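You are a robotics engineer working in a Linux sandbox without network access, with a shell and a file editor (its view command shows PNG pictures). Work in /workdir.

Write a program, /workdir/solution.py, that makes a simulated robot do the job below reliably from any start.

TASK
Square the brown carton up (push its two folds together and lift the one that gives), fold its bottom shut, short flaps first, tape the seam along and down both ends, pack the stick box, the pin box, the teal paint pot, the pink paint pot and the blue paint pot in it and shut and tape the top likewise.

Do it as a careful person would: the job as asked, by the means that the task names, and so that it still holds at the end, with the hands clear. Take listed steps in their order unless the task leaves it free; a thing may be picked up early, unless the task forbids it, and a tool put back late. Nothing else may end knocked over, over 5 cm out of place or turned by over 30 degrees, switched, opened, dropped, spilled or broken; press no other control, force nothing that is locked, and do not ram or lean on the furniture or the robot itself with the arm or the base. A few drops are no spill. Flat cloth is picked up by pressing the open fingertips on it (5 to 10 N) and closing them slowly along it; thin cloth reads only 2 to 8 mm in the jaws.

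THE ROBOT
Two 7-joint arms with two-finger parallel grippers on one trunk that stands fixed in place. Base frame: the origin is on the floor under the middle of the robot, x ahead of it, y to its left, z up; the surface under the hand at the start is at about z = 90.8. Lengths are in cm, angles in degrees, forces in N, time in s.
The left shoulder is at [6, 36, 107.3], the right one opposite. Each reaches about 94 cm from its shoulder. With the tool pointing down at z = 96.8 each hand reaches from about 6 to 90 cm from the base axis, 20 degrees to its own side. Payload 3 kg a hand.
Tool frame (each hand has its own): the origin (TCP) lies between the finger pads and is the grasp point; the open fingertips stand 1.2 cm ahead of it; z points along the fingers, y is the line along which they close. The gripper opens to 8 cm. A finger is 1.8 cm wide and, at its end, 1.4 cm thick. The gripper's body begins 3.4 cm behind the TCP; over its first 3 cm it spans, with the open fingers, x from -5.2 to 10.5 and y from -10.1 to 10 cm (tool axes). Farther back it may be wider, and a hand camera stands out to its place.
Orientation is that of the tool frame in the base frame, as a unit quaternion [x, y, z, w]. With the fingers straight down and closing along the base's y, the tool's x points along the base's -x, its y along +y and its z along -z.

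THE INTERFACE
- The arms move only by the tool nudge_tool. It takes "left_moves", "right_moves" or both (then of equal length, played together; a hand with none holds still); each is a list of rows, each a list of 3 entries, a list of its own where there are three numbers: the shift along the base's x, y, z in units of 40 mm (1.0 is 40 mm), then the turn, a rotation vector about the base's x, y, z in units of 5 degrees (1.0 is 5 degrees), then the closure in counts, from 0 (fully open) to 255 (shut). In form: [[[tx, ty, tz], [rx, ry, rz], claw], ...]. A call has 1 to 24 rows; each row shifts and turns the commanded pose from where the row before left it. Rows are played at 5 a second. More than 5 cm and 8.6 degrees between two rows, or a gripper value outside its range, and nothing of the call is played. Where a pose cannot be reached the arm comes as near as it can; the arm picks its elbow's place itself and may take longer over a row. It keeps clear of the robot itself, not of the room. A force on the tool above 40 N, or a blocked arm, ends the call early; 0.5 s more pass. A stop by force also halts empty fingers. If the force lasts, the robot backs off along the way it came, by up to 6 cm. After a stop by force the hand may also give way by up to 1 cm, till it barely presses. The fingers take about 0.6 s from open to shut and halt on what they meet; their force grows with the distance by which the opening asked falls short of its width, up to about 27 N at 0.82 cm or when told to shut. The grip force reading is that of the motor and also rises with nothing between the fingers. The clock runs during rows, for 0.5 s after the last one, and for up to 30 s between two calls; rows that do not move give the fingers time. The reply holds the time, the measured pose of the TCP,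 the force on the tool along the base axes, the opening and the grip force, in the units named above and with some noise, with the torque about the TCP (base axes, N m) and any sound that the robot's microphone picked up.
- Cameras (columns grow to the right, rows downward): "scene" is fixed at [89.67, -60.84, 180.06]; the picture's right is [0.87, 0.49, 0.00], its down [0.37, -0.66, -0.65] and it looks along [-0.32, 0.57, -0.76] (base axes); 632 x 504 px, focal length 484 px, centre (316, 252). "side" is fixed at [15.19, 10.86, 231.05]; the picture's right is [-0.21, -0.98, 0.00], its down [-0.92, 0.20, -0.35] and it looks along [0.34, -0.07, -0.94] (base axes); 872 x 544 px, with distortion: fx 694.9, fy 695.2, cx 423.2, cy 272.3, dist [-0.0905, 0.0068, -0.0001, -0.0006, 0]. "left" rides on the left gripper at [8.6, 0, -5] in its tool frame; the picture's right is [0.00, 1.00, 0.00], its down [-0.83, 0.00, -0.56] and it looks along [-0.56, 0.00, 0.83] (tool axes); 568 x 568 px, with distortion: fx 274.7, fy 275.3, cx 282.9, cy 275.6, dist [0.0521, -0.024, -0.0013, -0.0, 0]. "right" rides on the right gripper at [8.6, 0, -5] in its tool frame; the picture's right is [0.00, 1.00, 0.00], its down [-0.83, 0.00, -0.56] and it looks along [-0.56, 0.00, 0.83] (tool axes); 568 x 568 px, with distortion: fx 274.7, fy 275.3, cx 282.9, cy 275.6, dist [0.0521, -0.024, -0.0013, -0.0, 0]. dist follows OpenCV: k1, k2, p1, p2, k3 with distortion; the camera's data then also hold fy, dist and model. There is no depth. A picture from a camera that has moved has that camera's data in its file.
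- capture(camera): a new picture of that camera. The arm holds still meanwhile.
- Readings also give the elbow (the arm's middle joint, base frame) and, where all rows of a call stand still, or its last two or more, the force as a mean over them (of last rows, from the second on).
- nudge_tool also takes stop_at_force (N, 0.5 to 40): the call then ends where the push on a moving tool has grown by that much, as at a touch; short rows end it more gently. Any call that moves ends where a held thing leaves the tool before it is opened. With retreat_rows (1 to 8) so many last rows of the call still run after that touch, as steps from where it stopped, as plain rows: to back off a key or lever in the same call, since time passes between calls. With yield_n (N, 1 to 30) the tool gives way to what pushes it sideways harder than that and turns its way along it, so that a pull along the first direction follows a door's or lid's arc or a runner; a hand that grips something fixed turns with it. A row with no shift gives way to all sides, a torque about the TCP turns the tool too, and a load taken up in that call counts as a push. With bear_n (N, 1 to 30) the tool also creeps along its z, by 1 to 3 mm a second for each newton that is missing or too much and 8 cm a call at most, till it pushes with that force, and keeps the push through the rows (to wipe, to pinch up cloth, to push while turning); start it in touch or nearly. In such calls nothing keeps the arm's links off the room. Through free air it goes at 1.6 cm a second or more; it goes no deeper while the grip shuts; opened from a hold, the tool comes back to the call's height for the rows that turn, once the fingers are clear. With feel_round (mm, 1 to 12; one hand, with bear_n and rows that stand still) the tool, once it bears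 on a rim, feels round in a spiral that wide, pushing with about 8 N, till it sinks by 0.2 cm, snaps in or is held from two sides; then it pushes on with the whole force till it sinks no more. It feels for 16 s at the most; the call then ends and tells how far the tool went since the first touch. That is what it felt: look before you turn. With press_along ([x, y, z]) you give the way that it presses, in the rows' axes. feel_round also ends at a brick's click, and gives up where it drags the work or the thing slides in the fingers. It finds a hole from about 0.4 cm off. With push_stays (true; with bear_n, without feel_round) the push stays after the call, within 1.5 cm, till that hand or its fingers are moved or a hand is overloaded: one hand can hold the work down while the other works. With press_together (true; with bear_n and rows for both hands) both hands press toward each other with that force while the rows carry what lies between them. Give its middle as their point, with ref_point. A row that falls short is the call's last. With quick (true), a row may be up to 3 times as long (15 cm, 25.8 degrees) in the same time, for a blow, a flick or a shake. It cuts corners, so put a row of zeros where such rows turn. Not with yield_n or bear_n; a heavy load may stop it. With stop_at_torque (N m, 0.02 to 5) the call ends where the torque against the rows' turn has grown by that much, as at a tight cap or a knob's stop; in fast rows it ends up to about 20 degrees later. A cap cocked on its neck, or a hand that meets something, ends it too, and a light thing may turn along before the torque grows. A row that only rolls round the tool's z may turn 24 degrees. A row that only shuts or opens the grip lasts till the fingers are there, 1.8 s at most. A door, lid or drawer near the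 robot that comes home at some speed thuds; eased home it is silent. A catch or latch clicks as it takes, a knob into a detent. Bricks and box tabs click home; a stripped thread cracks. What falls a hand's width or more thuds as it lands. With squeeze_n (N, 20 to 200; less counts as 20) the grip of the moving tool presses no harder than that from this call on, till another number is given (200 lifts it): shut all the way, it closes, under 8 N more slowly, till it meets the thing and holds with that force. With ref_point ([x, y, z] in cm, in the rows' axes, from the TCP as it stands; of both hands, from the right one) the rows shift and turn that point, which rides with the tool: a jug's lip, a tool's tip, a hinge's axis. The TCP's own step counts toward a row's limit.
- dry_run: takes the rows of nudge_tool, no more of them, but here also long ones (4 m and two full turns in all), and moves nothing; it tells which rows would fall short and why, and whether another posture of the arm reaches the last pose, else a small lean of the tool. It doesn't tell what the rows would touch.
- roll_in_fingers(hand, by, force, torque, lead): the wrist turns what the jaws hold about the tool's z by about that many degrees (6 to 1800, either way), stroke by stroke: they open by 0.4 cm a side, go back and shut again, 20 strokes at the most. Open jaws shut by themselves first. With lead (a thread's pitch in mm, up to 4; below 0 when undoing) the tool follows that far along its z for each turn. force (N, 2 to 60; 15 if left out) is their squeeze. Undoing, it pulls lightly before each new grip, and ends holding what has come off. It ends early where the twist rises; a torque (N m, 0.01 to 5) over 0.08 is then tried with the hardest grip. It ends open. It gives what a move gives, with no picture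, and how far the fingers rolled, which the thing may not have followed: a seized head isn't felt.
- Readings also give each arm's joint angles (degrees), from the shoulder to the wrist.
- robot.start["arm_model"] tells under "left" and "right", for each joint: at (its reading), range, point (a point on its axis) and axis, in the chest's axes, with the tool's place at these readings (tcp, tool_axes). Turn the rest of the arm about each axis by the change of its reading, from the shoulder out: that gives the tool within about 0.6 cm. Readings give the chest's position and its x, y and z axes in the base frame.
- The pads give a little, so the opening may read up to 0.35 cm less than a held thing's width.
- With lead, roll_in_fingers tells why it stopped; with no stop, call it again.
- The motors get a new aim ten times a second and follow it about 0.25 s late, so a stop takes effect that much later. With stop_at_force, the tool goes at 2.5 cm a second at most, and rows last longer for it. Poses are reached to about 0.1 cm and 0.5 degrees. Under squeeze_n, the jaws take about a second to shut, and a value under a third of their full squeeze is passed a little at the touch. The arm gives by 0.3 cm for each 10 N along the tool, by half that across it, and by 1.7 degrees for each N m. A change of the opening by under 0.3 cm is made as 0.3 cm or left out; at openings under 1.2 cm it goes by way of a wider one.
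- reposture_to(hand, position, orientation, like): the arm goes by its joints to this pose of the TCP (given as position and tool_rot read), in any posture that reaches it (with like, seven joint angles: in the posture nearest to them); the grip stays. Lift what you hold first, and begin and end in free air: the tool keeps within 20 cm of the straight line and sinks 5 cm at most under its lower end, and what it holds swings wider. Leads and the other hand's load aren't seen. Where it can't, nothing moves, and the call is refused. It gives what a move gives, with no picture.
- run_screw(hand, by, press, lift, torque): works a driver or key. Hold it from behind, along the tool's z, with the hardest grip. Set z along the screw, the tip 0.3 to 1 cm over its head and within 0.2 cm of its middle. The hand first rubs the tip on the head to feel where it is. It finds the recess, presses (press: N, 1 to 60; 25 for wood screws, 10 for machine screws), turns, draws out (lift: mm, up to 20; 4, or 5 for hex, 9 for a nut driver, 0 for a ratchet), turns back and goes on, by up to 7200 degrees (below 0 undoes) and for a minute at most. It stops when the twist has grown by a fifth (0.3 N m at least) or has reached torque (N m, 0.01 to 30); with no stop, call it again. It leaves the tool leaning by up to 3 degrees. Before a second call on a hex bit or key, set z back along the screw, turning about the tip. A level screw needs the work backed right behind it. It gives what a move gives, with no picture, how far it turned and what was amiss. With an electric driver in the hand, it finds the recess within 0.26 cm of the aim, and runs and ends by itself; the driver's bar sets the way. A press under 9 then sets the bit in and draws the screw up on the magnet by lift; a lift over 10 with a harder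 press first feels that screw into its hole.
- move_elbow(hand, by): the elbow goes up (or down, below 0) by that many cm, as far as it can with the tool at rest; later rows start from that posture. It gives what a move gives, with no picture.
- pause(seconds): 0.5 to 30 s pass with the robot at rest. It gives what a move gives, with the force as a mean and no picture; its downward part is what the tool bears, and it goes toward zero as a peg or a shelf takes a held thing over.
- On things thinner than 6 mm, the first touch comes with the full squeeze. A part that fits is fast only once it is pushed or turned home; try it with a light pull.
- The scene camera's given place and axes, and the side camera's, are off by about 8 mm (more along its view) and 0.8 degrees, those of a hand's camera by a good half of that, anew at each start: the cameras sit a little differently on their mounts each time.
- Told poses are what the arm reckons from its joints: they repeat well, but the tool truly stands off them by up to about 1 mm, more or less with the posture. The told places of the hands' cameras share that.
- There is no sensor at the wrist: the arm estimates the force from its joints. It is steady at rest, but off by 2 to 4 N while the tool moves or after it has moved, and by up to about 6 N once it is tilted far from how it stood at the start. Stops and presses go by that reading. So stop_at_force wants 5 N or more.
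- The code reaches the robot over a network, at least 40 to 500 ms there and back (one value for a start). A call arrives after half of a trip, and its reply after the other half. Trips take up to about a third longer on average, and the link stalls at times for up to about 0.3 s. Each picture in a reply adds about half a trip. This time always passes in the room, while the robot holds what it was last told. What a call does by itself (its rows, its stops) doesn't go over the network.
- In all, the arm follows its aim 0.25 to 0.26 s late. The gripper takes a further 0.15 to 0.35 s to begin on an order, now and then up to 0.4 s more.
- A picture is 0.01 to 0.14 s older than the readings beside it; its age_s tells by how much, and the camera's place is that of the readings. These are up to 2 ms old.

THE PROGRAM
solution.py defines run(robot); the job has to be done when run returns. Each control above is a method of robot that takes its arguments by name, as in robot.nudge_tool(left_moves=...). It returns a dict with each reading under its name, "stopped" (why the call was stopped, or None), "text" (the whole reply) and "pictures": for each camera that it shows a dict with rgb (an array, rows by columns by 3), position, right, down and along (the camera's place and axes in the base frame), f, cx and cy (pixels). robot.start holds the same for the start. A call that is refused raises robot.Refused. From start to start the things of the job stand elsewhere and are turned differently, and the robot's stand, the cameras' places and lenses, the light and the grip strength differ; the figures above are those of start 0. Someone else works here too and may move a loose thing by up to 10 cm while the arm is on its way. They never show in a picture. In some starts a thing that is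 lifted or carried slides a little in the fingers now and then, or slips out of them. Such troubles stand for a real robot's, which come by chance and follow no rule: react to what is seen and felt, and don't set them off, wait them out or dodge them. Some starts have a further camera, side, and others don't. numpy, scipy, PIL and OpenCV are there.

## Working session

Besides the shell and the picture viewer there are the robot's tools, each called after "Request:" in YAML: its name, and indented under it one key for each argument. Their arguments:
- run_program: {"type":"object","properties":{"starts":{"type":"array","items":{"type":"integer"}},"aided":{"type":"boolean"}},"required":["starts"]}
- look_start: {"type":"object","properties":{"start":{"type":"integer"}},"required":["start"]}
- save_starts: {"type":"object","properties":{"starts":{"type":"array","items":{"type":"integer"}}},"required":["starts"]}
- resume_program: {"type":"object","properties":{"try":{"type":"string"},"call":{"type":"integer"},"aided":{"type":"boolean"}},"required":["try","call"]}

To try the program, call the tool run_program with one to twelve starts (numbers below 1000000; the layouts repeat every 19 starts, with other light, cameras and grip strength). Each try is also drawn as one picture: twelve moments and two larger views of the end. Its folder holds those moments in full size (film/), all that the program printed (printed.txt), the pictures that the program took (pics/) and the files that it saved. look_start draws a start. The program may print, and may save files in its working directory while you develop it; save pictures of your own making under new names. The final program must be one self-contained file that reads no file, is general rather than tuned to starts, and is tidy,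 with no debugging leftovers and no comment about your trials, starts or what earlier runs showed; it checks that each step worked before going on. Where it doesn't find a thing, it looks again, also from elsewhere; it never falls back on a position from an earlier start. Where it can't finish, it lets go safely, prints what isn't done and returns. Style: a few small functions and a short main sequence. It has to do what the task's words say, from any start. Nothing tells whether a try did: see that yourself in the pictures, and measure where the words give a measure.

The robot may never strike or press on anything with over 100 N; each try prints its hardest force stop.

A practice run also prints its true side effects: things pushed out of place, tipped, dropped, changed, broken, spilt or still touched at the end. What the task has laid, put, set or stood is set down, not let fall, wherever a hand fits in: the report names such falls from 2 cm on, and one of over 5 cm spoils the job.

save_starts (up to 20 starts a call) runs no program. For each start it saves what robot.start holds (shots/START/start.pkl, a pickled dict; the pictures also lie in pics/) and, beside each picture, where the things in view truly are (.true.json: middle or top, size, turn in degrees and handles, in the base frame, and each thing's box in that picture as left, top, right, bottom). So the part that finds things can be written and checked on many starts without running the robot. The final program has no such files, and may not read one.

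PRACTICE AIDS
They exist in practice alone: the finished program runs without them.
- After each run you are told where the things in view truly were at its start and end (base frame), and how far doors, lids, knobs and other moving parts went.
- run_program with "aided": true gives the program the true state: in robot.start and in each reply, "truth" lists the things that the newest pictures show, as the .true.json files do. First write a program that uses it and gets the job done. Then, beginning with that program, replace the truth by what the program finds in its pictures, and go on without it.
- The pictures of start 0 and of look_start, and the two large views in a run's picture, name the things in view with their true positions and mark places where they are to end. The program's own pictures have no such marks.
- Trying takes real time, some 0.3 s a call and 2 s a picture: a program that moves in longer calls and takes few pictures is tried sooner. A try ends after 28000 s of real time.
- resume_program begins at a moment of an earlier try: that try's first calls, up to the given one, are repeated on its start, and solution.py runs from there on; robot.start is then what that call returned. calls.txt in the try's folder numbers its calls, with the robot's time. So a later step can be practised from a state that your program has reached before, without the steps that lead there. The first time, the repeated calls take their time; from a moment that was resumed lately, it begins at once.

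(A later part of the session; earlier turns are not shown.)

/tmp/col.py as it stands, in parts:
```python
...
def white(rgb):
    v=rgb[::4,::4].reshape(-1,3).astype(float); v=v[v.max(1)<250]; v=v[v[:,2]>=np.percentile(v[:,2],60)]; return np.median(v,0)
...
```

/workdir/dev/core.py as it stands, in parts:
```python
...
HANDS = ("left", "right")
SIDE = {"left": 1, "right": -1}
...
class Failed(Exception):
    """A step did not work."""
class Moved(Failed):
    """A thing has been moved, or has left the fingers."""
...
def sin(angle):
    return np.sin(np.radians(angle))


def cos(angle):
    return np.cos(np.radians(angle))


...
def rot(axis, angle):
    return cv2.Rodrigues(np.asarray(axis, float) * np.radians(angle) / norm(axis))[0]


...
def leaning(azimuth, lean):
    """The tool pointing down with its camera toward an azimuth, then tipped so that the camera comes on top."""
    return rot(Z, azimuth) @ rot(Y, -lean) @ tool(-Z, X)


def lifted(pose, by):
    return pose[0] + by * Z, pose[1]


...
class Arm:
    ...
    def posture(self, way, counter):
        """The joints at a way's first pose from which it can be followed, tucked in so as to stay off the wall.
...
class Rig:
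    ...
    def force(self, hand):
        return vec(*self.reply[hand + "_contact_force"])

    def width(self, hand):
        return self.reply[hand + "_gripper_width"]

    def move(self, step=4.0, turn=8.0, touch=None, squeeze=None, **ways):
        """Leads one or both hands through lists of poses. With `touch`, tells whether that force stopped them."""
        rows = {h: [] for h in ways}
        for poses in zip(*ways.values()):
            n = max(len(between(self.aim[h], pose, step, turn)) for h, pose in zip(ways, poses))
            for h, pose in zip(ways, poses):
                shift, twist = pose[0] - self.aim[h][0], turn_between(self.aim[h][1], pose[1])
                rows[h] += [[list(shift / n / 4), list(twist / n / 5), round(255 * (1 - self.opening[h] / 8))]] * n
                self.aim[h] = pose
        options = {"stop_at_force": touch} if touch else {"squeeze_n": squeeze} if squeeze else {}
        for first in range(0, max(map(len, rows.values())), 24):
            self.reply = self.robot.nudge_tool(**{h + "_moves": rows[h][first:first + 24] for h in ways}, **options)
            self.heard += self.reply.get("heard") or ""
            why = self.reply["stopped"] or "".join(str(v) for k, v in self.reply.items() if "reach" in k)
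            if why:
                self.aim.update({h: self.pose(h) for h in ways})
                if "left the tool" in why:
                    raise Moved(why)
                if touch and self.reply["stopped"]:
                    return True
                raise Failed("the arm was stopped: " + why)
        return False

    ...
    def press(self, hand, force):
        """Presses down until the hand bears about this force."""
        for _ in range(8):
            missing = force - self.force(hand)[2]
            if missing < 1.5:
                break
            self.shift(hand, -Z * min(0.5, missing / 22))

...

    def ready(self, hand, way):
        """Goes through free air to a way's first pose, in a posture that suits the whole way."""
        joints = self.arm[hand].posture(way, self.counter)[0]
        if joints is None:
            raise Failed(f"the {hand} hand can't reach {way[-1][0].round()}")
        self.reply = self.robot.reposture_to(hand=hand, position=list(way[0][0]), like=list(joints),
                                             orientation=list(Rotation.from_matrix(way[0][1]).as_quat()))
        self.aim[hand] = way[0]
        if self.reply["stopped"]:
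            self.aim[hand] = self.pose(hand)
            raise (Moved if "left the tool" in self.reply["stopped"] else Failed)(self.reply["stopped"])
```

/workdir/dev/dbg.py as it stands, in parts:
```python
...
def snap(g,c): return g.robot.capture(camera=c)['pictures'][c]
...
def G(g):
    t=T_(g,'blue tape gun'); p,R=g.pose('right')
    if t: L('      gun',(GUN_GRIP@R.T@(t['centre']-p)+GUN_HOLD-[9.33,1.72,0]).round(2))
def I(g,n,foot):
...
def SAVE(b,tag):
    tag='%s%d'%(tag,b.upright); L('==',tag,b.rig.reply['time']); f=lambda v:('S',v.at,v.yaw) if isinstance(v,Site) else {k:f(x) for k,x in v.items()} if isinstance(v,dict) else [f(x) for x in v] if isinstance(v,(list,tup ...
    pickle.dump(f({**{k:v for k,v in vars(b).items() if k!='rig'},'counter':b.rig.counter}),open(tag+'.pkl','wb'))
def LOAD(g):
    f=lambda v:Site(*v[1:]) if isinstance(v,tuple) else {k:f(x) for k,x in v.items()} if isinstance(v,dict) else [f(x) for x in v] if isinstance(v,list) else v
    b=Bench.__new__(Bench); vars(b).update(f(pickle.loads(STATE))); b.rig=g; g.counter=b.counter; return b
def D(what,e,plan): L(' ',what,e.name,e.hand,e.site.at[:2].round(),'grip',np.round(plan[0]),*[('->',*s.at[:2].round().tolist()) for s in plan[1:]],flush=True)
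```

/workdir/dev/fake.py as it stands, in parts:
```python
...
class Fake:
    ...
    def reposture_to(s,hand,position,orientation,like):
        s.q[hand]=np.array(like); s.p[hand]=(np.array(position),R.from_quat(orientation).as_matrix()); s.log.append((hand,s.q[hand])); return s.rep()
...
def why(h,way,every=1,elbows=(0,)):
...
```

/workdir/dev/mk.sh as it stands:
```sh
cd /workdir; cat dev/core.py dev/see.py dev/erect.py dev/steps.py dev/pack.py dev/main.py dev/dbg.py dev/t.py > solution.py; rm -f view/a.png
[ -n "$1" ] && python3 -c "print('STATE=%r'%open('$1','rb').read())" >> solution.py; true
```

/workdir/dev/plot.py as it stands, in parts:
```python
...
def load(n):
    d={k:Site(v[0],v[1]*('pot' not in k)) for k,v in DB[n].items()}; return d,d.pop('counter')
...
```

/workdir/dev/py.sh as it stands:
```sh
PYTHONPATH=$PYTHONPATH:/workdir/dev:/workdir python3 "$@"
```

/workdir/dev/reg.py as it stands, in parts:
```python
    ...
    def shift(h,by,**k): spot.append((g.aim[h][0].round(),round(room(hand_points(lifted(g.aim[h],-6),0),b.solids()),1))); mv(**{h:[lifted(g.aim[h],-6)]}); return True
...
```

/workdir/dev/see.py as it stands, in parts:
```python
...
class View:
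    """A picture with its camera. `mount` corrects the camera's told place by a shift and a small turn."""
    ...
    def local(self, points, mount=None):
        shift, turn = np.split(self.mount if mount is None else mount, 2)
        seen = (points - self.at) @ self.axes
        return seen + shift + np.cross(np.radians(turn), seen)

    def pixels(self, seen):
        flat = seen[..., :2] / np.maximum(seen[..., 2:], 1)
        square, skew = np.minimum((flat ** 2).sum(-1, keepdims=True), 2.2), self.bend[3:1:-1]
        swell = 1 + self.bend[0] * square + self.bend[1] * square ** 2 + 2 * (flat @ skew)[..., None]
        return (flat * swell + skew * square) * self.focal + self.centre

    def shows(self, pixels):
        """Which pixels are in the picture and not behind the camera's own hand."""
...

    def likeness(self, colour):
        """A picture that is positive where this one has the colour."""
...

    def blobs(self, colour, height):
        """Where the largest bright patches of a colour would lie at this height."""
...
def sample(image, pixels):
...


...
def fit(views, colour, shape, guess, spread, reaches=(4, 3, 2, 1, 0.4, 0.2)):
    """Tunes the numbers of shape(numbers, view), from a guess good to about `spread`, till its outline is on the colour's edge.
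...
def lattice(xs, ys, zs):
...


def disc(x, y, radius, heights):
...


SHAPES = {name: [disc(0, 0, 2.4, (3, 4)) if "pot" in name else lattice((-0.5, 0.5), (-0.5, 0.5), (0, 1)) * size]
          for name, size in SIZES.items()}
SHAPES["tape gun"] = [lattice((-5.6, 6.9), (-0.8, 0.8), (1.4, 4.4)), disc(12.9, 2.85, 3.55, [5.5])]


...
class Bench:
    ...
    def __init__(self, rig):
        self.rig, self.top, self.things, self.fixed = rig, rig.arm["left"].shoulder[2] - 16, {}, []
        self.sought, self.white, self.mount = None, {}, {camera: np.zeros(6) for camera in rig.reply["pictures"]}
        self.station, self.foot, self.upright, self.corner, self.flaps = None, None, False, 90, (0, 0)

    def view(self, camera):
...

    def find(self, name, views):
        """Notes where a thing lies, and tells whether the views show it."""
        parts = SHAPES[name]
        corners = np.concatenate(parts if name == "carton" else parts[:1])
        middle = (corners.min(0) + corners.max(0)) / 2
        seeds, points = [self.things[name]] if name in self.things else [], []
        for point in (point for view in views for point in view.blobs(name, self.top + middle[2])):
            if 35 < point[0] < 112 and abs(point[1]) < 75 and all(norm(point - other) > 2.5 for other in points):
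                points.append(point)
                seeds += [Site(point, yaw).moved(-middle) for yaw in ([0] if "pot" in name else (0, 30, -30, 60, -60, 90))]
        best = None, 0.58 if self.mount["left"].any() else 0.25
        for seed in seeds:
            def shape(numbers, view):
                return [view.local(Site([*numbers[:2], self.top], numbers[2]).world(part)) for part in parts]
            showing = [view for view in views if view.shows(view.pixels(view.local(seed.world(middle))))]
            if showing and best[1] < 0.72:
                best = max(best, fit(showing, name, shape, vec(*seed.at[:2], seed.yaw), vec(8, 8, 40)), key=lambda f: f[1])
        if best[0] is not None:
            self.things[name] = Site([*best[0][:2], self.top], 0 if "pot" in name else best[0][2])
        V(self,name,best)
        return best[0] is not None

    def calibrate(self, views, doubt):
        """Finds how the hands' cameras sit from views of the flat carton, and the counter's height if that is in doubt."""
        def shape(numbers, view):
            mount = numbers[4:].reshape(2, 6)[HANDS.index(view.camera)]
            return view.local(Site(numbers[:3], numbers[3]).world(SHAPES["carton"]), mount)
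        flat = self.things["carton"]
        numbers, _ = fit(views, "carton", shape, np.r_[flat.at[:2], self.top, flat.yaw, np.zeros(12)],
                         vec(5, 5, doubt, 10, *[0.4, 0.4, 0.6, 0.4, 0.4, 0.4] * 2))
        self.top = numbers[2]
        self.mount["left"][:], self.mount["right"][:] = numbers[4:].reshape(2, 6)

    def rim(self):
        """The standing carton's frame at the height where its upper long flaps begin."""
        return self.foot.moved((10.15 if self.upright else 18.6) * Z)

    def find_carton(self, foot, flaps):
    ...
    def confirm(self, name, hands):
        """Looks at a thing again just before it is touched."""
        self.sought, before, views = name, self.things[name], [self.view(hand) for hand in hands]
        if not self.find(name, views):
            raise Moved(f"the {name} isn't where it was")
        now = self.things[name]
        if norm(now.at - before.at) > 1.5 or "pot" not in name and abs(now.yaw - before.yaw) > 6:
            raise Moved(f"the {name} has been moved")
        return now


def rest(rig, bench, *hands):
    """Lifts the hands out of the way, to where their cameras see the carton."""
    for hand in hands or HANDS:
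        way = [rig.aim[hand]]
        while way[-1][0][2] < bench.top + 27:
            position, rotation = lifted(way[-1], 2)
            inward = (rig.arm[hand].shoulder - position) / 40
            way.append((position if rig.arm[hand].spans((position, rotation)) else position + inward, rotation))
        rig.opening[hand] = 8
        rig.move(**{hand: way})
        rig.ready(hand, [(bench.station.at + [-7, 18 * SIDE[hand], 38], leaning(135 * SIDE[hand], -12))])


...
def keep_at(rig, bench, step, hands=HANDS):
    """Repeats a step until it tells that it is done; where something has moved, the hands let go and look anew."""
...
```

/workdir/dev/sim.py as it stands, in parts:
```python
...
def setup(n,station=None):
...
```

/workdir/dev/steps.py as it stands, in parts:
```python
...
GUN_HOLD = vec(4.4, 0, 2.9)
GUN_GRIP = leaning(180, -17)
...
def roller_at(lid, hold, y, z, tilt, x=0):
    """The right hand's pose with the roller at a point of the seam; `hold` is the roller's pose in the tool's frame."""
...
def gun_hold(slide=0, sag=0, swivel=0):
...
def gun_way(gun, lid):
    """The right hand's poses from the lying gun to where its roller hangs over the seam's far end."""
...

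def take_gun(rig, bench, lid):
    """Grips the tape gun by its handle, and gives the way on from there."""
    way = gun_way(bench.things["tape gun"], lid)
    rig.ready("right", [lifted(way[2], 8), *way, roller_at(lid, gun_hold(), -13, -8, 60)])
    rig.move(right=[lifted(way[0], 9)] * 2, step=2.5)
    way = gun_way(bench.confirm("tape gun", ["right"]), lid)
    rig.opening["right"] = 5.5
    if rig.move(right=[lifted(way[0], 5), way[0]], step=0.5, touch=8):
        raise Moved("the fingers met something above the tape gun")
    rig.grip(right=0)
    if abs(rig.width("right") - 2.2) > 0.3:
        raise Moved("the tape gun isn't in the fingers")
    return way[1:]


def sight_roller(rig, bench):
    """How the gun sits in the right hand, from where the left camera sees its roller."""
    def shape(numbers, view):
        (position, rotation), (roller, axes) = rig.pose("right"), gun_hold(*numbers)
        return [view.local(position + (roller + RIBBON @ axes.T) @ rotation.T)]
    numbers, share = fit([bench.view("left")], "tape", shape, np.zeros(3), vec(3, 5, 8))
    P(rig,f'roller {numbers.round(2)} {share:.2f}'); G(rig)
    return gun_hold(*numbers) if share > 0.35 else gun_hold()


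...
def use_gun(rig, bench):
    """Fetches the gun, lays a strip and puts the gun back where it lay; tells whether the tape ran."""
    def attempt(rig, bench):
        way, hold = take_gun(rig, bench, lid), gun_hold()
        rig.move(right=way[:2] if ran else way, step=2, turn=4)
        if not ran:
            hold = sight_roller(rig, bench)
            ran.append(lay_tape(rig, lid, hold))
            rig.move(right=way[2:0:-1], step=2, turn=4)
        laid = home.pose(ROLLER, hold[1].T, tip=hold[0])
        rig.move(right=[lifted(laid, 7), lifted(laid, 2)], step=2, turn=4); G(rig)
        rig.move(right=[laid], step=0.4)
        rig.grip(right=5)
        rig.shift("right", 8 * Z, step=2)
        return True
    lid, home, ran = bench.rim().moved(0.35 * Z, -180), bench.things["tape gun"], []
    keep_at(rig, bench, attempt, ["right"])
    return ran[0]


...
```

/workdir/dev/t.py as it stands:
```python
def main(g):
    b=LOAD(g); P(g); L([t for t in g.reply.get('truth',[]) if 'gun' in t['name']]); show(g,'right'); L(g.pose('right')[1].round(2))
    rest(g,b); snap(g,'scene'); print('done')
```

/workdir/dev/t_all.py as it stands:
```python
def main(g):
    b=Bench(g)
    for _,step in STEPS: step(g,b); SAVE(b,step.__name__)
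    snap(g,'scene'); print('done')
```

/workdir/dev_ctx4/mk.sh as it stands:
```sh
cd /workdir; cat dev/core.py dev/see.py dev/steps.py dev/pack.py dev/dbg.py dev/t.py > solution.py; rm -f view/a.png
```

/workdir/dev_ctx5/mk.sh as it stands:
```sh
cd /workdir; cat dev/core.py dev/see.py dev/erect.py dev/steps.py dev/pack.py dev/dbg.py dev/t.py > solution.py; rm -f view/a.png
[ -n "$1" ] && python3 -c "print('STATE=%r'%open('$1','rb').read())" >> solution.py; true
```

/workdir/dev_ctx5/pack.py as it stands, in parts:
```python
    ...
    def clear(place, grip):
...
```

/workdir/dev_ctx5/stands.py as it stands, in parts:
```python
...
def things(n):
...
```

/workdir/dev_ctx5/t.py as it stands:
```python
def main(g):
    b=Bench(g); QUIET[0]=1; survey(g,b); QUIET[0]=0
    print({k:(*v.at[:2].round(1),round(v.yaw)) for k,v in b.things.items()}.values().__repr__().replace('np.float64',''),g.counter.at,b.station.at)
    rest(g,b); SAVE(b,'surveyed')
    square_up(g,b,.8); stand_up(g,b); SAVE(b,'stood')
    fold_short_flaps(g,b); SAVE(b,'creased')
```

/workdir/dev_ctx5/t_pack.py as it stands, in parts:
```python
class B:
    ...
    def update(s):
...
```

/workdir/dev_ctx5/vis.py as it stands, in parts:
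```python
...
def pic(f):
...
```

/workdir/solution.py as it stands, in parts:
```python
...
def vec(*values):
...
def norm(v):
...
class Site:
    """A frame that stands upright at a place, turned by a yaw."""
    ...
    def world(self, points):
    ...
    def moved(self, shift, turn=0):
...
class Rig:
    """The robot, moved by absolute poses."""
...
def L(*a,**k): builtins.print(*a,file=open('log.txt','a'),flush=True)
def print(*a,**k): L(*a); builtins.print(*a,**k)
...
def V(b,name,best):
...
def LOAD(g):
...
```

```bash
cd /workdir; cat runs/068_start102/log.txt | cut -c1-400; cat dev/reg.py dev/vis.py dev/fake.py
```

```text
 1064.1  (64.8, -10.9, 95.4, 169.0, 90) [-1.5, 1.0, 2.8] [0.1, -1.4, 2.5] 7.97 0.0 thud
[{'name': 'blue tape gun', 'centre': [68.4, -39.4, 92.9], 'size': [30.7, 12.5, 5.8], 'yaw': 51.0, 'tilt': 176, 'foot_top_z': [88.8, 97.0], 'handles': [[61.2, -45.5, 92.3]]}]
 r p [68.8, -36.02, 107.19] aim [ 68.8  -36.02 107.19] T [-0.12, 0.21, 0.08] q [42, 8, -44, 115, 13, 42, -20]
[[-0.94 -0.19  0.28]
 [-0.19  0.98  0.06]
 [-0.29 -0.   -0.96]]
done
# offline regression of the survey on recorded pictures: reg.py globs...
from vis import *
import solution as S, glob
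from fake import Fake
S.P=lambda *a:None; S.L=lambda *a,**k:None
for d in [d for a in sys.argv[1:] for d in sorted(glob.glob('/workdir/runs/'+a))]:
    fs=sorted(f for f in glob.glob(d+'/pics/*.png') if '000_' not in f and f.endswith(('left.png','right.png')))
    f=Fake(n=6); it=iter(fs); log=[]
    f.capture=lambda camera:{'pictures':{camera:pic(next(it))}}
    S.V=lambda b,n,best:log.append((n,best))
    g=Rig(f); b=Bench(g); mv=g.move; spot=[]
    def shift(h,by,**k): spot.append((g.aim[h][0].round(),round(room(hand_points(lifted(g.aim[h],-6),0),b.solids()),1))); mv(**{h:[lifted(g.aim[h],-6)]}); return True
    g.shift=shift; t=time.process_time()
    try: survey(g,b)
    except (Failed,StopIteration) as e: builtins.print('FAIL',e)
    builtins.print(d[14:],'%.0fs'%(time.process_time()-t),' '.join('%s %.2f'%(n[:4],s) for n,(_,s) in log[:-13]+log[-7:]),'gun',b.things['tape gun'].at[:2].round(),round(b.things['tape gun'].yaw),'corner',g.counter.at.round(1),round(g.counter.yaw),*spot[0])
import sys,pickle,time,json; sys.path[:0]=['/workdir','/workdir/dev']
from solution import *
from mont import mont
np.set_printoptions(precision=2,suppress=True,linewidth=200)
def draw(v,rgb,colour,parts,size=520,pad=15):
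    w,nm=outline(v,parts); px=v.pixels(w@np.vstack(parts)); g=edge_gaps(v,v.likeness(colour),parts,.3)(parts)
    if not len(px): return None
    lo=np.maximum(px.min(0)-pad,0).astype(int); hi=(px.max(0)+pad).astype(int); k=size/max(hi-lo)
    im=cv2.resize(np.clip(rgb[lo[1]:hi[1],lo[0]:hi[0],::-1]*(200/np.percentile(rgb[...,1],90)),0,255).astype(np.uint8),None,fx=k,fy=k,interpolation=cv2.INTER_CUBIC)
    for p,e in zip(px,g): cv2.circle(im,tuple(((p-lo+.5)*k).astype(int)),1,(0,255,0) if abs(e)<1.2 else (0,0,255) if abs(e)>50 else (255,0,0) if e<0 else (255,0,255),-1)
    return im
def pic(f):
    f=f.replace('.png',''); p={k:np.array(v) if isinstance(v,list) else v for k,v in json.load(open(f+'.json')).items()}; p['rgb']=cv2.imread(f+'.png')[:,:,::-1].copy(); return p
# offline kinematic stand-in for the robot: python3 dev/fake.py "ql" "qr"
import sys,pickle,numpy as np
sys.path.insert(0,'/workdir'); import solution as S
from scipy.spatial.transform import Rotation as R
class Fake:
    class Refused(Exception): pass
    def __init__(s,q=None,n=6):
        st=pickle.load(open(f'/workdir/shots/{n}/start.pkl','rb')); s.st=st
        s.arm={h:S.Arm(st['arm_model'][h],st['chest position']) for h in S.HANDS}
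        s.q={h:np.array(st['arm_model'][h]['at'],float) for h in S.HANDS}; s.q.update(q or {}); s.t=0; s.log=[]
        s.p={h:s.arm[h].forward(s.q[h])[:2] for h in S.HANDS}; s.start=s.rep()
    def rep(s,why=None):
        r=dict(s.st); r['stopped']=why; r['heard']='rip'; r['time']=round(s.t)
        for h in S.HANDS: r[h+'_position']=s.p[h][0].round(2); r[h+'_tool_rot']=R.from_matrix(s.p[h][1]).as_quat(); r[h+'_joint angles']=s.q[h]
        return r
    def nudge_tool(s,**k):
        for h in S.HANDS:
            for a,b,c in k.get(h+'_moves',[]):
                s.p[h]=(s.p[h][0]+np.array(a)*4,R.from_rotvec(np.array(b)*5,degrees=True).as_matrix()@s.p[h][1]); s.t+=.2; s.st[h+'_gripper_width']=8*(1-c/255)+(.8 if c<255 else .35)
                q=s.arm[h].inverse(s.q[h],s.p[h])
                if q is None: return s.rep(h+' out of reach')
                s.q[h]=q; s.log.append((h,q))
        return s.rep()
    def reposture_to(s,hand,position,orientation,like):
        s.q[hand]=np.array(like); s.p[hand]=(np.array(position),R.from_quat(orientation).as_matrix()); s.log.append((hand,s.q[hand])); return s.rep()
    def capture(s,camera): return s.st
def P(g,tag=''): print(tag,g.robot.q['left'].astype(int),g.robot.q['right'].astype(int),'sway %.1f'%g.arm['left'].leftmost(g.robot.q['left']))
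S.P=P
if __name__=='__main__': S.run(Fake({h:np.array(eval(a),float) for h,a in zip(S.HANDS,sys.argv[1:])}))
def why(h,way,every=1,elbows=(0,)):
    a=Fake().arm[h]; seen=[]
    for e in elbows:
      for f in (0,-100,100):
        for w in (-45,-150,60):
            q=a.inverse(S.vec(20,10,e,100,f,70,w),way[0],e)
            if q is None or any(abs(q-s).max()<5 for s in seen): continue
            seen.append(q); print('seed',e,f,w,q.astype(int))
            for i in range(1,len(way)):
                t=a.follow(q,way[i-1:i+1])
                if t is None: print('   fails at',i,q.astype(int)); break
                q=t[-1]
                if i%every==0 or i==len(way)-1: P_=a.forward(q)[2]; print('  ',i,q.astype(int),'elbow',P_[3].astype(int),'wrist',P_[5].astype(int))
```

```bash
cd /workdir; cp -r dev dev_ctx7; python3 - <<'E'
import re
p='dev/see.py'; s=open(p).read()
s=s.replace('''SHAPES["tape gun"] = [lattice((-5.6, 6.9), (-0.8, 0.8), (1.4, 4.4)), disc(12.9, 2.85, 3.55, [5.5])]
''','''SHAPES["tape gun"] = [lattice((-5.6, 6.9), (-0.8, 0.8), (1.4, 4.4))]  # its handle
''')
old=s[s.index('    def find(self, name, views):'):s.index('    def calibrate(')]
new='''    def find(self, name, views):
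        """Notes where a thing lies, and tells whether the views show it."""
        def shape(numbers, view):
            return view.local(Site([*numbers[:2], self.top], numbers[2]).world(SHAPES[name]))
        middle = (np.min(SHAPES[name], (0, 1)) + np.max(SHAPES[name], (0, 1))) / 2
        seeds, points = [self.things[name]] if name in self.things else [], []
        for point in (point for view in views for point in view.blobs(name, self.top + middle[2])):
            if 35 < point[0] < 112 and abs(point[1]) < 75 and all(norm(point - other) > 2.5 for other in points):
                points.append(point)
                seeds += [Site(point, yaw).moved(-middle) for yaw in ([0] if "pot" in name else (0, 30, -30, 60, -60, 90))]
        best = None, 0.58 if self.mount["left"].any() else 0.25
        for seed in seeds:
            showing = [view for view in views if view.shows(view.pixels(view.local(seed.world(middle))))]
            if showing and best[1] < 0.72:
                best = max(best, fit(showing, name, shape, vec(*seed.at[:2], seed.yaw), vec(8, 8, 40)), key=lambda f: f[1])
        V(self,name,best)
        if best[0] is None:
            return False
        site = Site([*best[0][:2], self.top], 0 if "pot" in name else best[0][2])
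        if name == "tape gun":
            return self.find_gun(site, views)
        self.things[name] = site
        return True

    def find_gun(self, handle, views):
        """Notes which way the gun points and which side is up, by where its roll shows beside the handle."""
        def roll_share(lie):
            rim = lie[0].world(disc(13, 2.7, 4.4, [5.3])[3:10] * [1, -1 if lie[1] else 1, 1])
            spots = [view.pixels(view.local(rim))[None] for view in views]
            return sum(np.mean((sample(view.likeness("tape"), at) > 0) & view.shows(at)) for view, at in zip(views, spots))
        lie = max(product((handle, handle.moved(1.3 * X, 180)), (False, True)), key=roll_share)
        L('   lies',[round(roll_share(l),1) for l in product((handle, handle.moved(1.3 * X, 180)), (False, True))])
        if roll_share(lie) > 0.4:
            self.things["tape gun"], self.gun_overturned = lie
        return roll_share(lie) > 0.4

'''
s=s.replace(old,new)
s=s.replace("self.station, self.foot, self.upright, self.corner, self.flaps = None, None, False, 90, (0, 0)\n","self.station, self.foot, self.corner, self.flaps = None, None, 90, (0, 0)\n        self.upright = self.gun_overturned = False\n")
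open(p,'w').write(s)
E
cp dev/t_all.py dev/t.py; sh dev/mk.sh
cat > dev/gun.py <<'E'
# gun finding on recorded close-ups
from vis import *
import solution as S, glob, re
from fake import Fake
out=[]
S.L=lambda *a,**k:out.append(a[1]); S.V=lambda b,n,best:out.append((None if best[0] is None else best[0].round(1).tolist(),round(float(best[1]),2)))
for d in sorted(glob.glob('/workdir/runs/06[67]*')):
    S.STATE=open(d+'/survey0.pkl','rb').read(); g=Rig(Fake()); b=LOAD(g); gun=b.things['tape gun']
    fs=sorted(f for f in glob.glob(d+'/pics/*.png') if '000_' not in f and f.endswith(('left.png','right.png')))
    def view(f): c=f.split('_')[-1][:-4]; return View(c,pic(f),b.white[c],b.mount[c])
    m=re.findall(r'see tape gun \[(.*?)\] \S+ err \[(.*?)\]',open(d+'/log.txt').read()); true=np.array(m[1][0].split(),float)[:2]-np.array(m[1][1].split(),float)
    del b.things['tape gun']; out.clear(); b.find('tape gun',[view(f) for f in fs[:12]])
    for f in fs[12:]:
        at=np.array(json.load(open(f[:-4]+'.json'))['position'])
        if 'right' in f and norm(gun.local(at)-[-5,0,14.5])<2: b.find('tape gun',[view(f)]); break
    if '102' in d: b.find('tape gun',[view(d+'/pics/%d_right.png'%k) for k in (491,493)]); out.append((b.things['tape gun'].at,b.things['tape gun'].yaw))
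    builtins.print(d[-8:],true.round(1),round(gun.yaw,1),str(out).replace('np.float64',''))
E
sh dev/py.sh dev/gun.py
```

```text
_start95 [ 72.3 -42.4] 15.1 [([72.4, -42.4, 15.4], 0.91), [(4.7), (0.0), (0.0), (0.0)], ([72.4, -42.6, 16.0], 0.64), [(1.0), (0.0), (0.0), (0.0)]]
_start97 [ 66.2 -50.3] 7.6 [([65.9, -50.4, 7.9], 0.95), [(4.0), (0.0), (0.0), (0.0)], ([66.0, -50.6, 8.9], 0.65), [(0.6), (0.0), (0.0), (0.0)]]
_start98 [ 69.1 -51.8] 5.0 [([68.8, -51.8, 5.2], 0.96), [(2.9), (0.0), (0.0), (0.0)], ([69.1, -52.0, 6.1], 0.62), [(0.6), (0.0), (0.0), (0.0)]]
_start99 [ 67.8 -44.7] 11.2 [([67.8, -44.7, 11.3], 0.94), [(4.1), (0.0), (0.0), (0.0)], ([67.9, -44.5, 10.3], 0.58), [(0.3), (0.0), (0.0), (0.0)]]
start100 [ 74.  -41.9] 15.5 [([74.0, -41.4, 15.9], 0.93), [(4.7), (0.0), (0.0), (0.0)], ([74.1, -41.5, 16.5], 0.62), [(1.0), (0.0), (0.0), (0.0)]]
start101 [ 67.9 -51.6] 8.0 [([67.7, -50.7, 8.2], 0.92), [(3.6), (0.0), (0.0), (0.0)], ([67.8, -51.0, 9.1], 0.62), [(0.3), (0.0), (0.0), (0.0)]]
start102 [ 68.2 -36.5] 12.7 [([68.2, -36.6, 12.8], 0.74), [(6.0), (0.0), (0.0), (0.0)], ([68.2, -36.7, 13.5], 0.59), [(0.4), (0.0), (0.0), (0.0)], ([59.9, -46.8, 49.0], 0.85), [(0.0), (0.7), (0.0), (0.0)], (array([ 59.9 , -46.78,  90.14]), (48.977031821139114))]
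start103 [ 73.4 -35.2] 14.0 [([73.4, -35.4, 14.1], 0.75), [(5.3), (0.0), (0.0), (0.0)], (None, 0.58)]
start107 [ 65.7 -35.8] 8.8 [([65.6, -35.8, 8.8], 0.76), [(6.4), (0.0), (0.0), (0.0)]]Traceback (most recent call last):
  File "/workdir/dev/gun.py", line 11, in <module>
    m=re.findall(r'see tape gun \[(.*?)\] \S+ err \[(.*?)\]',open(d+'/log.txt').read()); true=np.array(m[1][0].split(),float)[:2]-np.array(m[1][1].split(),float)
                                                                                                       ~^^^
IndexError: list index out of range
```

```bash
cd /workdir; python3 - <<'E'
p='dev/see.py'; s=open(p).read()
s=s.replace('''SHAPES["tape gun"] = [lattice((-5.6, 6.9), (-0.8, 0.8), (1.4, 4.4))]  # its handle
''','''SHAPES["tape gun"] = [lattice((-5.6, 6.9), (-0.8, 0.8), (1.4, 4.4)), disc(12.9, 2.85, 3.55, [5.5])]
OVERTURNED_GUN = [lattice((-5.6, 5), (-0.8, 0.8), (0.8, 3.8))]
''')
old=s[s.index('    def find(self, name, views):'):s.index('    def calibrate(')]
new='''    def locate(self, name, parts, views):
        """The site at which the views show these parts in a thing's colour, or None."""
        def shape(numbers, view):
            return [view.local(Site([*numbers[:2], self.top], numbers[2]).world(part)) for part in parts]
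        corners = np.concatenate(parts if name == "carton" else parts[:1])
        middle = (corners.min(0) + corners.max(0)) / 2
        seeds, points = [self.things[name]] if name in self.things else [], []
        for point in (point for view in views for point in view.blobs(name, self.top + middle[2])):
            if 35 < point[0] < 112 and abs(point[1]) < 75 and all(norm(point - other) > 2.5 for other in points):
                points.append(point)
                seeds += [Site(point, yaw).moved(-middle) for yaw in ([0] if "pot" in name else (0, 30, -30, 60, -60, 90))]
        best = None, 0.58 if self.mount["left"].any() else 0.25
        for seed in seeds:
            showing = [view for view in views if view.shows(view.pixels(view.local(seed.world(middle))))]
            if showing and best[1] < 0.72:
                best = max(best, fit(showing, name, shape, vec(*seed.at[:2], seed.yaw), vec(8, 8, 40)), key=lambda f: f[1])
        V(self,name,best)
        return None if best[0] is None else Site([*best[0][:2], self.top], 0 if "pot" in name else best[0][2])

    def locate_gun(self, views):
        """The gun's site, or None. Where its roll shows beside the handle tells which way it points and which side is up."""
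        for side, parts in ((1, SHAPES["tape gun"]), (-1, OVERTURNED_GUN)):
            handle = self.locate("tape gun", parts, views)
            for site, view in product((handle, handle.moved(0 * X, 180)) if handle else (), views):
                roll = view.pixels(view.local(site.world([disc(13, 2.7, 4.4, [5.3])[3:12] * [1, side, 1]])))
                if np.sum((sample(view.likeness("tape"), roll) > 0) & view.shows(roll)) > 1:
                    self.gun_overturned = side < 0
                    return site
        return None

    def find(self, name, views):
        """Notes where a thing lies, and tells whether the views show it."""
        site = self.locate_gun(views) if name == "tape gun" else self.locate(name, SHAPES[name], views)
        if site:
            self.things[name] = site
        return site is not None

'''
s=s.replace(old,new)
open(p,'w').write(s)
E
sh dev/mk.sh; sed -i "s/06\[67\]\*/06[67]_start[19][0589]*/; s/b.find('tape gun',\[view(f)\]); break/out.append(b.find('tape gun',[view(f)])); v=view(f); r=v.pixels(v.local(gun.world([disc(13,2.7,4.4,[5.3])]))); out.append(''.join('-' if not s else str(int(np.clip(l*10+1,0,9))) for l,s in zip(sample(v.likeness('tape'),r)[0],v.shows(r)[0]))); break/" dev/gun.py; sh dev/py.sh dev/gun.py
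```

```text
_start95 [ 72.3 -42.4] 15.1 [([72.4, -42.4, 15.1], 0.94), ([72.1, -42.3, 13.5], 0.72), True, '001111111331344432101100']
_start98 [ 69.1 -51.8] 5.0 [([68.8, -51.8, 5.0], 0.98), ([68.9, -51.7, 3.8], 0.72), True, '000001101221233321000000']
_start99 [ 67.8 -44.7] 11.2 [([67.8, -44.7, 11.2], 0.96), ([67.6, -44.5, 9.8], 0.71), True, '00000--00221233321000000']
start100 [ 74.  -41.9] 15.5 [([73.9, -41.4, 15.5], 0.95), ([73.8, -41.3, 13.9], 0.72), True, '000111101221333322111100']
start101 [ 67.9 -51.6] 8.0 [([67.7, -50.7, 8.0], 0.95), ([67.6, -50.7, 6.7], 0.71), True, '0000-1000231333322000000']
start102 [ 68.2 -36.5] 12.7 [([68.2, -36.6, 12.7], 0.82), ([67.8, -36.4, 11.1], 0.71), True, '0000-1100231333332000000', ([62.0, -44.3, -131.2], 0.64), (array([ 62.  , -44.35,  90.14]), (48.8225696096369))]
start103 [ 73.4 -35.2] 14.0 [([73.4, -35.4, 14.0], 0.83), ([73.3, -35.1, 12.6], 0.68), True, '0000--110211222311000000']
start107 [ 65.7 -35.8] 8.8 [([65.6, -35.8, 8.8], 0.85)]
```

```bash
cd /workdir; python3 - <<'E'
def sub(p,*pairs):
    s=open(p).read()
    for a,b in zip(pairs[::2],pairs[1::2]):
        assert s.count(a)==1,(p,a,s.count(a)); s=s.replace(a,b)
    open(p,'w').write(s)
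open('dev/ed.py','w').write('''def sub(p,*pairs):
    p='/workdir/dev/'+p+'.py'; s=open(p).read()
    for a,b in zip(pairs[::2],pairs[1::2]):
        if isinstance(a,tuple):
            assert s.count(a[0])==1,(p,a[0],s.count(a[0])); i=s.index(a[0]); j=s.index(a[1],i+1) if a[1] else len(s); s=s[:i]+b+s[j:]
        else:
            assert s.count(a)==1,(p,a,s.count(a)); s=s.replace(a,b)
    open(p,'w').write(s)
''')
E
cat > /tmp/e.py <<'E'
from ed import sub
sub('see',
('    def locate_gun(','    def calibrate('),'''    def locate_gun(self, views):
        """The gun's site, or None. Where its roll shows beside the handle tells which way it points and which side is up."""
        for side, parts in ((1, SHAPES["tape gun"]), (-1, OVERTURNED_GUN)):
            handle = self.locate("tape gun", parts, views)
            for site, view in product((handle, handle.moved(0 * X, 180)) if handle else (), views):
                roll = view.pixels(view.local(site.world([disc(13, 2.7, 4.4, [5.3])[4:9] * [1, side, 1]])))
                if np.mean((sample(view.likeness("tape"), roll) > 0) & view.shows(roll)) > 0.5:
                    self.shapes["tape gun"] = parts
                    return site
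        return None

    def find(self, name, views):
        """Notes where a thing lies, and tells whether the views show it."""
        site = self.locate_gun(views) if name == "tape gun" else self.locate(name, SHAPES[name], views)
        if site:
            self.things[name] = site
        return site is not None

''',
"        self.station, self.foot, self.corner, self.flaps = None, None, 90, (0, 0)\n        self.upright = self.gun_overturned = False\n",
"        self.station, self.foot, self.upright, self.corner, self.flaps = None, None, False, 90, (0, 0)\n        self.shapes = dict(SHAPES)\n",
('        self.sought, before, views = name,','        if norm(now.at'),'''        self.sought, before = name, self.things[name]
        now = self.locate(name, self.shapes[name], [self.view(hand) for hand in hands])
        if not now:
            raise Moved(f"the {name} isn't where it was")
        self.things[name] = now
''',
"    for hand in hands or HANDS:\n        way = [rig.aim[hand]]","    for hand in sorted(hands or HANDS, key=lambda h: (rig.aim[h][0][1] - bench.station.at[1]) * SIDE[h]):\n        way = [rig.aim[hand]]",
)
sub('core',
"                self.aim.update({h: self.pose(h) for h in ways})\n","                self.aim.update({h: self.pose(h) for h in (HANDS if self.reply[\"stopped\"] else ways)})\n",
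('    def ready(self, hand, way):',None),'''    def ready(self, hand, way, tries=3):
        """Goes through free air to a way's first pose, in a posture that suits the whole way."""
        joints = self.arm[hand].posture(way, self.counter)[0]
        if joints is None:
            raise Failed(f"the {hand} hand can't reach {way[-1][0].round()}")
        try:
            self.reply = self.robot.reposture_to(hand=hand, position=list(way[0][0]), like=list(joints),
                                                 orientation=list(Rotation.from_matrix(way[0][1]).as_quat()))
        except self.robot.Refused:
            if tries == 1:
                raise
            self.shift(hand, vec(-3, 3 * SIDE[hand], 3))
            self.ready(hand, way, tries - 1)
        self.aim[hand] = way[0]
        if self.reply["stopped"]:
            self.aim = {h: self.pose(h) for h in HANDS}
            raise Failed("the arm was stopped: " + self.reply["stopped"])
''')
sub('steps',
('def take_gun(','def sight_roller('),'''def grip_handle(rig, bench, point, rotation, onward):
    """Grips the gun's handle at a point of the gun's frame, in a posture that suits the onward way."""
    grip = bench.things["tape gun"].pose(point, rotation)
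    rig.ready("right", [(grip[0] + [-4, 0, 22], grip[1]), grip, *onward])
    rig.move(right=[lifted(grip, 9)] * 2, step=2.5)
    grip = bench.confirm("tape gun", ["right"]).pose(point, rotation)
    rig.opening["right"] = 5.5
    if rig.move(right=[lifted(grip, 5), grip], step=0.5, touch=8):
        raise Moved("the fingers met something above the tape gun")
    rig.grip(right=0)
    if abs(rig.width("right") - 2.2) > 0.3:
        raise Moved("the tape gun isn't in the fingers")


def right_gun(rig, bench, home):
    """Lifts the overturned gun by its handle's end, lets it swing through in the fingers and lays it down the right way up."""
    def hand(x, z, lean=0, turn=0):
        return home.pose(vec(x, 0, z), rot(Z, turn) @ rot(Y, -lean) @ leaning(camera, 0))
    camera = 0 if (40 - bench.things["tape gun"].yaw) % 360 < 180 else -180
    swing = [hand(-12, 38), hand(-4, 38, 60), hand(-12, 38)] + [hand(-12, 38, 0, k * (-180 - 2 * camera)) for k in (0.5, 1)]
    lowering = [hand(24 - 27.5 * cos(angle), 2.9 + 27.5 * sin(angle), 0, 180) for angle in range(70, -1, -10)]
    grip_handle(rig, bench, vec(-3.6, 0, 2.1), leaning(camera, 0), swing + lowering)
    rig.grip(squeeze=20, right=0)
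    rig.move(right=[bench.things["tape gun"].pose(vec(24 - 27.5 * cos(angle), 0, 2.1 + 27.5 * sin(angle)), leaning(camera, 0))
                    for angle in range(10, 61, 10)], step=1); G(rig)
    rig.shift("right", vec(-6, 0, 12), step=1); G(rig)
    for pose in swing + lowering:
        rig.move(right=[pose], step=1, turn=4); G(rig)
    rig.grip(right=5)
    rig.shift("right", 8 * Z, step=2)
    bench.things["tape gun"] = home
    raise Moved("the tape gun has been turned back over")


def take_gun(rig, bench, lid):
    """Grips the tape gun by its handle, and gives the way on from there."""
    grip_handle(rig, bench, GUN_HOLD, GUN_GRIP, [*gun_way(bench.things["tape gun"], lid), roller_at(lid, gun_hold(), -13, -8, 60)])
    return gun_way(bench.things["tape gun"], lid)[1:]


''',
'''        way, hold = take_gun(rig, bench, lid), gun_hold()
''','''        if not ran:
            rig.press("left", 18)
        if bench.shapes["tape gun"] is OVERTURNED_GUN:
            right_gun(rig, bench, homes[0])
        way, hold = take_gun(rig, bench, lid), gun_hold()
        homes.append(bench.things["tape gun"])
''',
"laid = home.pose(","laid = homes[0].pose(",
'lid, home, ran = bench.rim().moved(0.35 * Z, -180), bench.things["tape gun"], []','lid, homes, ran = bench.rim().moved(0.35 * Z, -180), [], []')
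sub('dbg',"b.rig=g; g.counter","b.rig=g; b.shapes=dict(SHAPES); g.counter","if k!='rig'}","if k not in('rig','shapes')}",
"-[9.33,1.72,0]).round(2))","-[9.33,1.72,0]).round(2),'tool',(R.T@(t['centre']-p)).round(1),t['centre'],t['tilt'],g.force('right'))")
E
sh dev/py.sh /tmp/e.py; cat > dev/t.py <<'E'
def main(g):
    b=LOAD(g); home=b.things['tape gun']; b.sought='tape gun'; n=[]
    def step(rig,bench):
        n.append(1)
        if len(n)==1: raise Moved('x')
        if len(n)==2 or bench.shapes['tape gun'] is OVERTURNED_GUN and len(n)<4: L(bench.things['tape gun'].at,bench.things['tape gun'].yaw,len(bench.shapes['tape gun'])); right_gun(g,b,home)
        return True
    keep_at(g,b,step,['right']); snap(g,'scene'); print('done')
E
sh dev/mk.sh runs/067_start102/fold_shut1.pkl; sh dev/py.sh dev/gun.py | cut -c1-330 | tail -3; cat > /tmp/s.py <<'E'
from sim import *
S.L=lambda *a,**k:None
for hx,hy in ((66,-36),(74,-42),(68,-52),(74,-35),(66,-25)):
  res=[]
  for yaw in (-90,-40,10,50,100,180):
    g,b=setup(7,(66,-2)); home=Site([hx,hy,b.top],12); b.things['tape gun']=Site(home.world(8*X),yaw).moved(-10*X); g.width=lambda h:2.2
    try: right_gun(g,b,home)
    except Failed as e: res.append(str(e)[-12:])
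  print(hx,hy,res)
E
sh dev/py.sh /tmp/s.py
```

```text
start102 [ 68.2 -36.5] 12.7 [([68.2, -36.6, 12.7], 0.82), ([67.8, -36.4, 11.1], 0.71), (None, 0.58), False, '0000-1100231333332000000', ([62.0, -44.3, -131.2], 0.64), ([61.3, -45.6, 49.0], 0.95), (array([ 61.33, -45.56,  90.14]), (49.032649161325196))]
start103 [ 73.4 -35.2] 14.0 [([73.4, -35.4, 14.0], 0.83), ([73.3, -35.1, 12.6], 0.68), (None, 0.58), False, '0000--110211222311000000']
start107 [ 65.7 -35.8] 8.8 [([65.6, -35.8, 8.8], 0.85)]
66 -36 ['. -37.  95.]', '. -37.  95.]', '. -37.  95.]', '. -37.  95.]', '. -37.  95.]', '. -37.  95.]']
74 -42 ['. -43.  95.]', '. -43.  95.]', '. -43.  95.]', '. -43.  95.]', '. -43.  95.]', '. -43.  95.]']
68 -52 ['. -53.  95.]', '. -53.  95.]', '. -53.  95.]', '. -53.  95.]', '. -53.  95.]', '. -53.  95.]']
74 -35 ['. -36.  95.]', '. -36.  95.]', '. -36.  95.]', '. -36.  95.]', '. -36.  95.]', '. -36.  95.]']
66 -25 ['. -26.  95.]', '. -26.  95.]', '. -26.  95.]', '. -26.  95.]', '. -26.  95.]', '. -26.  95.]']
```

```bash
cd /workdir; cat > /tmp/s2.py <<'E'
from sim import *
home=Site([68,-42,90.3],12)
for camera in (0,-180):
    def hand(x, z, lean=0, turn=0):
        return home.pose(vec(x, 0, z), rot(Z, turn) @ rot(Y, -lean) @ leaning(camera, 0))
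    swing = [hand(-12, 38), hand(-4, 38, 60), hand(-12, 38)] + [hand(-12, 38, 0, k * (-180 - 2 * camera)) for k in (0.5, 1)]
    lowering = [hand(24 - 27.5 * cos(angle), 2.9 + 27.5 * sin(angle), 0, 180) for angle in range(70, -1, -10)]
    why('right',swing+lowering,3)
E
sh dev/py.sh /tmp/s2.py
```

```text
seed 0 0 -45 [  -9   -7    0   96    0   91 -201]
   fails at 1 [  -9   -7    0   96    0   91 -201]
seed 0 0 -45 [ -9  -7   0  96   0  91 -21]
   3 [  -5   -7   -3   96    0   91 -111] elbow [  9 -36 139] wrist [ 47 -43 148]
   fails at 5 [  -1   -7   -7   96   -1   91 -200]
```

```bash
cd /workdir; cat > /tmp/e.py <<'E'
from ed import sub
sub('steps','''        return home.pose(vec(x, 0, z), rot(Z, turn) @ rot(Y, -lean) @ leaning(camera, 0))
    camera = 0 if (40 - bench.things["tape gun"].yaw) % 360 < 180 else -180
''','''        return goal.pose(vec(x, 0, z), rot(Z, turn) @ rot(Y, -lean) @ leaning(camera, 0))
    goal = Site(home.world(10 * X), -8).moved(-10 * X)
    camera = 0 if (-20 - bench.things["tape gun"].yaw) % 360 < 220 else -180
''','''    bench.things["tape gun"] = home
''','''    bench.things["tape gun"] = goal
''')
E
sh dev/py.sh /tmp/e.py; sh dev/mk.sh runs/067_start102/fold_shut1.pkl; sh dev/py.sh /tmp/s.py
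```

```text
66 -36 ['. -32.  95.]', '. -32.  95.]', '. -32.  95.]', '. -32.  95.]', '. -32.  95.]', '. -32.  95.]']
74 -42 ['. -38.  95.]', '. -38.  95.]', '. -38.  95.]', '. -38.  95.]', '. -38.  95.]', '. -38.  95.]']
68 -52 ['. -48.  95.]', '. -48.  95.]', '. -48.  95.]', '. -48.  95.]', '. -48.  95.]', '. -48.  95.]']
74 -35 ['. -31.  95.]', '. -31.  95.]', '. -31.  95.]', '. -31.  95.]', '. -31.  95.]', '. -31.  95.]']
66 -25 ['. -21.  95.]', '. -21.  95.]', '. -21.  95.]', '. -21.  95.]', '. -21.  95.]', '. -21.  95.]']
```

Request:
resume_program:
  try: "067_start102"
  call: 430
  aided: true

```text
start 102: the program ran to its end; ended at 1083 s after 13 calls; force stops 0; side effects: kit carton back top is still touched; picture: runs/069_start102/film.png
truly, at the start (base frame, cm): brown carton middle [68.6, 9.0, 90.3], turned -87.0 degrees; stick box middle [93.0, 38.4, 91.5], turned -19.0 degrees; brown carton inside top [64.2, 8.8, 99.0], turned -87.0 degrees; pin box middle [69.4, 39.2, 91.9], turned -92.0 degrees; teal paint pot middle [71.1, 25.9, 92.1], turned -82.0 degrees; pink paint pot middle [63.4, 24.7, 92.1], turned 90.0 degrees; blue paint pot middle [55.9, -31.0, 92.1], turned -29.0 degrees; brown carton back bottom flap middle [60.0, -8.4, 91.3], turned to 0.0 degrees (shut 90.0, open 0.0); brown carton right bottom flap middle [60.6, -11.9, 90.6], turned to -0.0 degrees (shut 90.0, open 0.0); brown carton back wall middle [69.4, -8.0, 91.3], turned to 178.0 degrees (shut 90.0, open 0.0); brown carton right wall middle [69.6, -11.5, 90.6], turned to 2.0 degrees (shut 90.0, open 0.0); brown carton left bottom flap middle [59.5, 12.1, 91.0], turned to 0.0 degrees (shut 90.0, open 0.0); brown carton front bottom flap middle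 [59.3, 8.5, 90.3], turned to 0.0 degrees (shut 90.0, open 0.0); brown carton left wall middle [68.5, 12.5, 91.0], turned to 2.0 degrees (shut 90.0, open 0.0); brown carton back top flap middle [78.8, -7.6, 91.3], turned to 0.0 degrees (shut 90.0, open 0.0); brown carton right top flap middle [78.5, -11.1, 90.6], turned to -0.0 degrees (shut 90.0, open 0.0)
truly, at the end (base frame, cm): brown carton middle [64.8, -10.9, 95.4], turned 169.0 degrees; brown carton back top flap middle [66.7, 2.0, 100.4], turned to 90.3 degrees (shut 90.0, open 0.0); brown carton back wall middle [67.5, 6.2, 95.4], turned to 91.8 degrees (shut 90.0, open 0.0); brown carton right top flap middle [58.4, -0.8, 100.1], turned to 90.0 degrees (shut 90.0, open 0.0); brown carton left top flap middle [73.9, -3.9, 100.1], turned to 90.0 degrees (shut 90.0, open 0.0); brown carton front top flap middle [65.6, -6.7, 100.4], turned to 90.1 degrees (shut 90.0, open 0.0); brown carton right wall middle [54.2, -0.1, 95.4], turned to 88.2 degrees (shut 90.0, open 0.0); brown carton left wall middle [78.1, -4.6, 95.4], turned to 88.2 degrees (shut 90.0, open 0.0); wide side unit top drawer middle [69.9, 20.4, 74.1], slid to 0.0 (shut 0.0, open 40.0); carton leaflet middle [103.4, 2.0, 103.4], turned -87.0 degrees; blue tape gun middle [67.8, -38.4, 92.9], turned 57.0 degrees
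truly, parts that move: brown carton back bottom flap turns from 90 (shut) to 0 (open) degrees: 0 at the start, 0 to 0 on the way, 0 at the end; brown carton right bottom flap turns from 90 (shut) to 0 (open) degrees: -0 at the start, -0 to -0 on the way, -0 at the end; brown carton back wall turns from 90 (shut) to 0 (open) degrees: 178 at the start, 91.8 to 178 on the way, 91.8 at the end; brown carton right wall turns from 90 (shut) to 0 (open) degrees: 2 at the start, 2 to 88.2 on the way, 88.2 at the end; brown carton left bottom flap turns from 90 (shut) to 0 (open) degrees: 0 at the start, 0 to 0 on the way, 0 at the end; brown carton front bottom flap turns from 90 (shut) to 0 (open) degrees: 0 at the start, 0 to 0 on the way, 0 at the end; brown carton left wall turns from 90 (shut) to 0 (open) degrees: 2 at the start, 2 to 88.2 on the way, 88.2 at the end; brown carton back top flap turns from 90 (shut) to 0 (open) degrees: 0 at the start, 0 to 90.3 on the way, 90.3 at the end
Looking again: x.
FAILED 1080.1 the right hand can't reach [ 64. -33.  93.] [('keep_at', 625), ('step', 1405), ('right_gun', 926), ('grip_handle', 907), ('ready', 254)]
```

```bash
cd /workdir; cut -c1-150 runs/069*/log.txt | sed 's/gun \[[^]]*\] tool//'
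```

```text
Looking again: x.
  see tape gun [ 61.4 -45.3  55.5] 0.74 err [ 0.   -0.09]
  see standing [66.2 -2.3 79.6 91.3 86.5 84.7] 0.84 true [66.5 -2.4] 259.0 88.2
[ 61.4020644  -45.29442592  90.14253561] 55.53864493409416 1
FAILED 1080.1 the right hand can't reach [ 64. -33.  93.] [('keep_at', 625), ('step', 1405), ('right_gun', 926), ('grip_handle', 907), ('ready', 254)]
 1080.1  (64.8, -10.9, 95.4, 169.0, 90) [-1.3, 1.4, 15.0] [3.2, -1.4, -0.4] 7.97 7.95 
 l p [66.59, 4.74, 101.97] aim [ 66.6    4.74 101.97] T [-0.03, -0.1, 0.09] q [9, 26, 6, 98, 62, 67, 61]
 r p [58.94, -20.51, 128.25] aim [ 59.   -20.57 128.14] T [0.08, 0.33, -0.04] q [11, -7, 3, 99, 6, 78, -31]
```

```bash
cd /workdir; sed -i 's/90.3\],12)/90.3],-8)/' /tmp/s2.py; sh dev/py.sh /tmp/s2.py; python3 -c "
import pickle;s=pickle.load(open('shots/7/start.pkl','rb'));print(s['arm_model']['right']['range'],s['arm_model']['left']['range'])"
```

```text
seed 0 0 -45 [  -4   -8    0   97    0   91 -176]
   3 [ -8  -8   3  97   0  91 -87] elbow [  9 -36 139] wrist [ 47 -39 148]
   fails at 5 [-14  -8   8  97   1  91   1]
seed 0 0 -45 [-4 -8  0 97  0 91  3]
   3 [  2  -8  -6  97   0  91 -86] elbow [  9 -36 139] wrist [ 47 -39 148]
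   fails at 5 [   7   -8  -11   97   -1   91 -175]
[[-164.0, 164.0], [-99.0, 99.0], [-164.0, 164.0], [6.0, 174.0], [-164.0, 164.0], [-33.0, 179.0], [-209.0, 119.0]] [[-164.0, 164.0], [-99.0, 99.0], [-164.0, 164.0], [6.0, 174.0], [-164.0, 164.0], [-33.0, 179.0], [-209.0, 119.0]]
```

```bash
cd /workdir; cat > /tmp/e.py <<'E'
from ed import sub
sub('steps','goal = Site(home.world(10 * X), -8).moved(-10 * X)','goal = Site([59, home.at[1] + 2, bench.top], -8)')
E
sh dev/py.sh /tmp/e.py; sh dev/mk.sh runs/067_start102/fold_shut1.pkl; sh dev/py.sh /tmp/s.py
```

```text
66 -36 ['ed back over', 'ed back over', 'ed back over', 'ed back over', 'ed back over', '. -34.  95.]']
74 -42 ['out of reach', 'out of reach', 'out of reach', 'out of reach', '. -40.  95.]', '. -40.  95.]']
68 -52 ['ed back over', 'ed back over', 'ed back over', 'ed back over', 'ed back over', '. -50.  95.]']
74 -35 ['out of reach', 'out of reach', 'out of reach', 'out of reach', '. -33.  95.]', '. -33.  95.]']
66 -25 ['ed back over', 'ed back over', 'ed back over', 'ed back over', 'ed back over', '. -23.  95.]']
```

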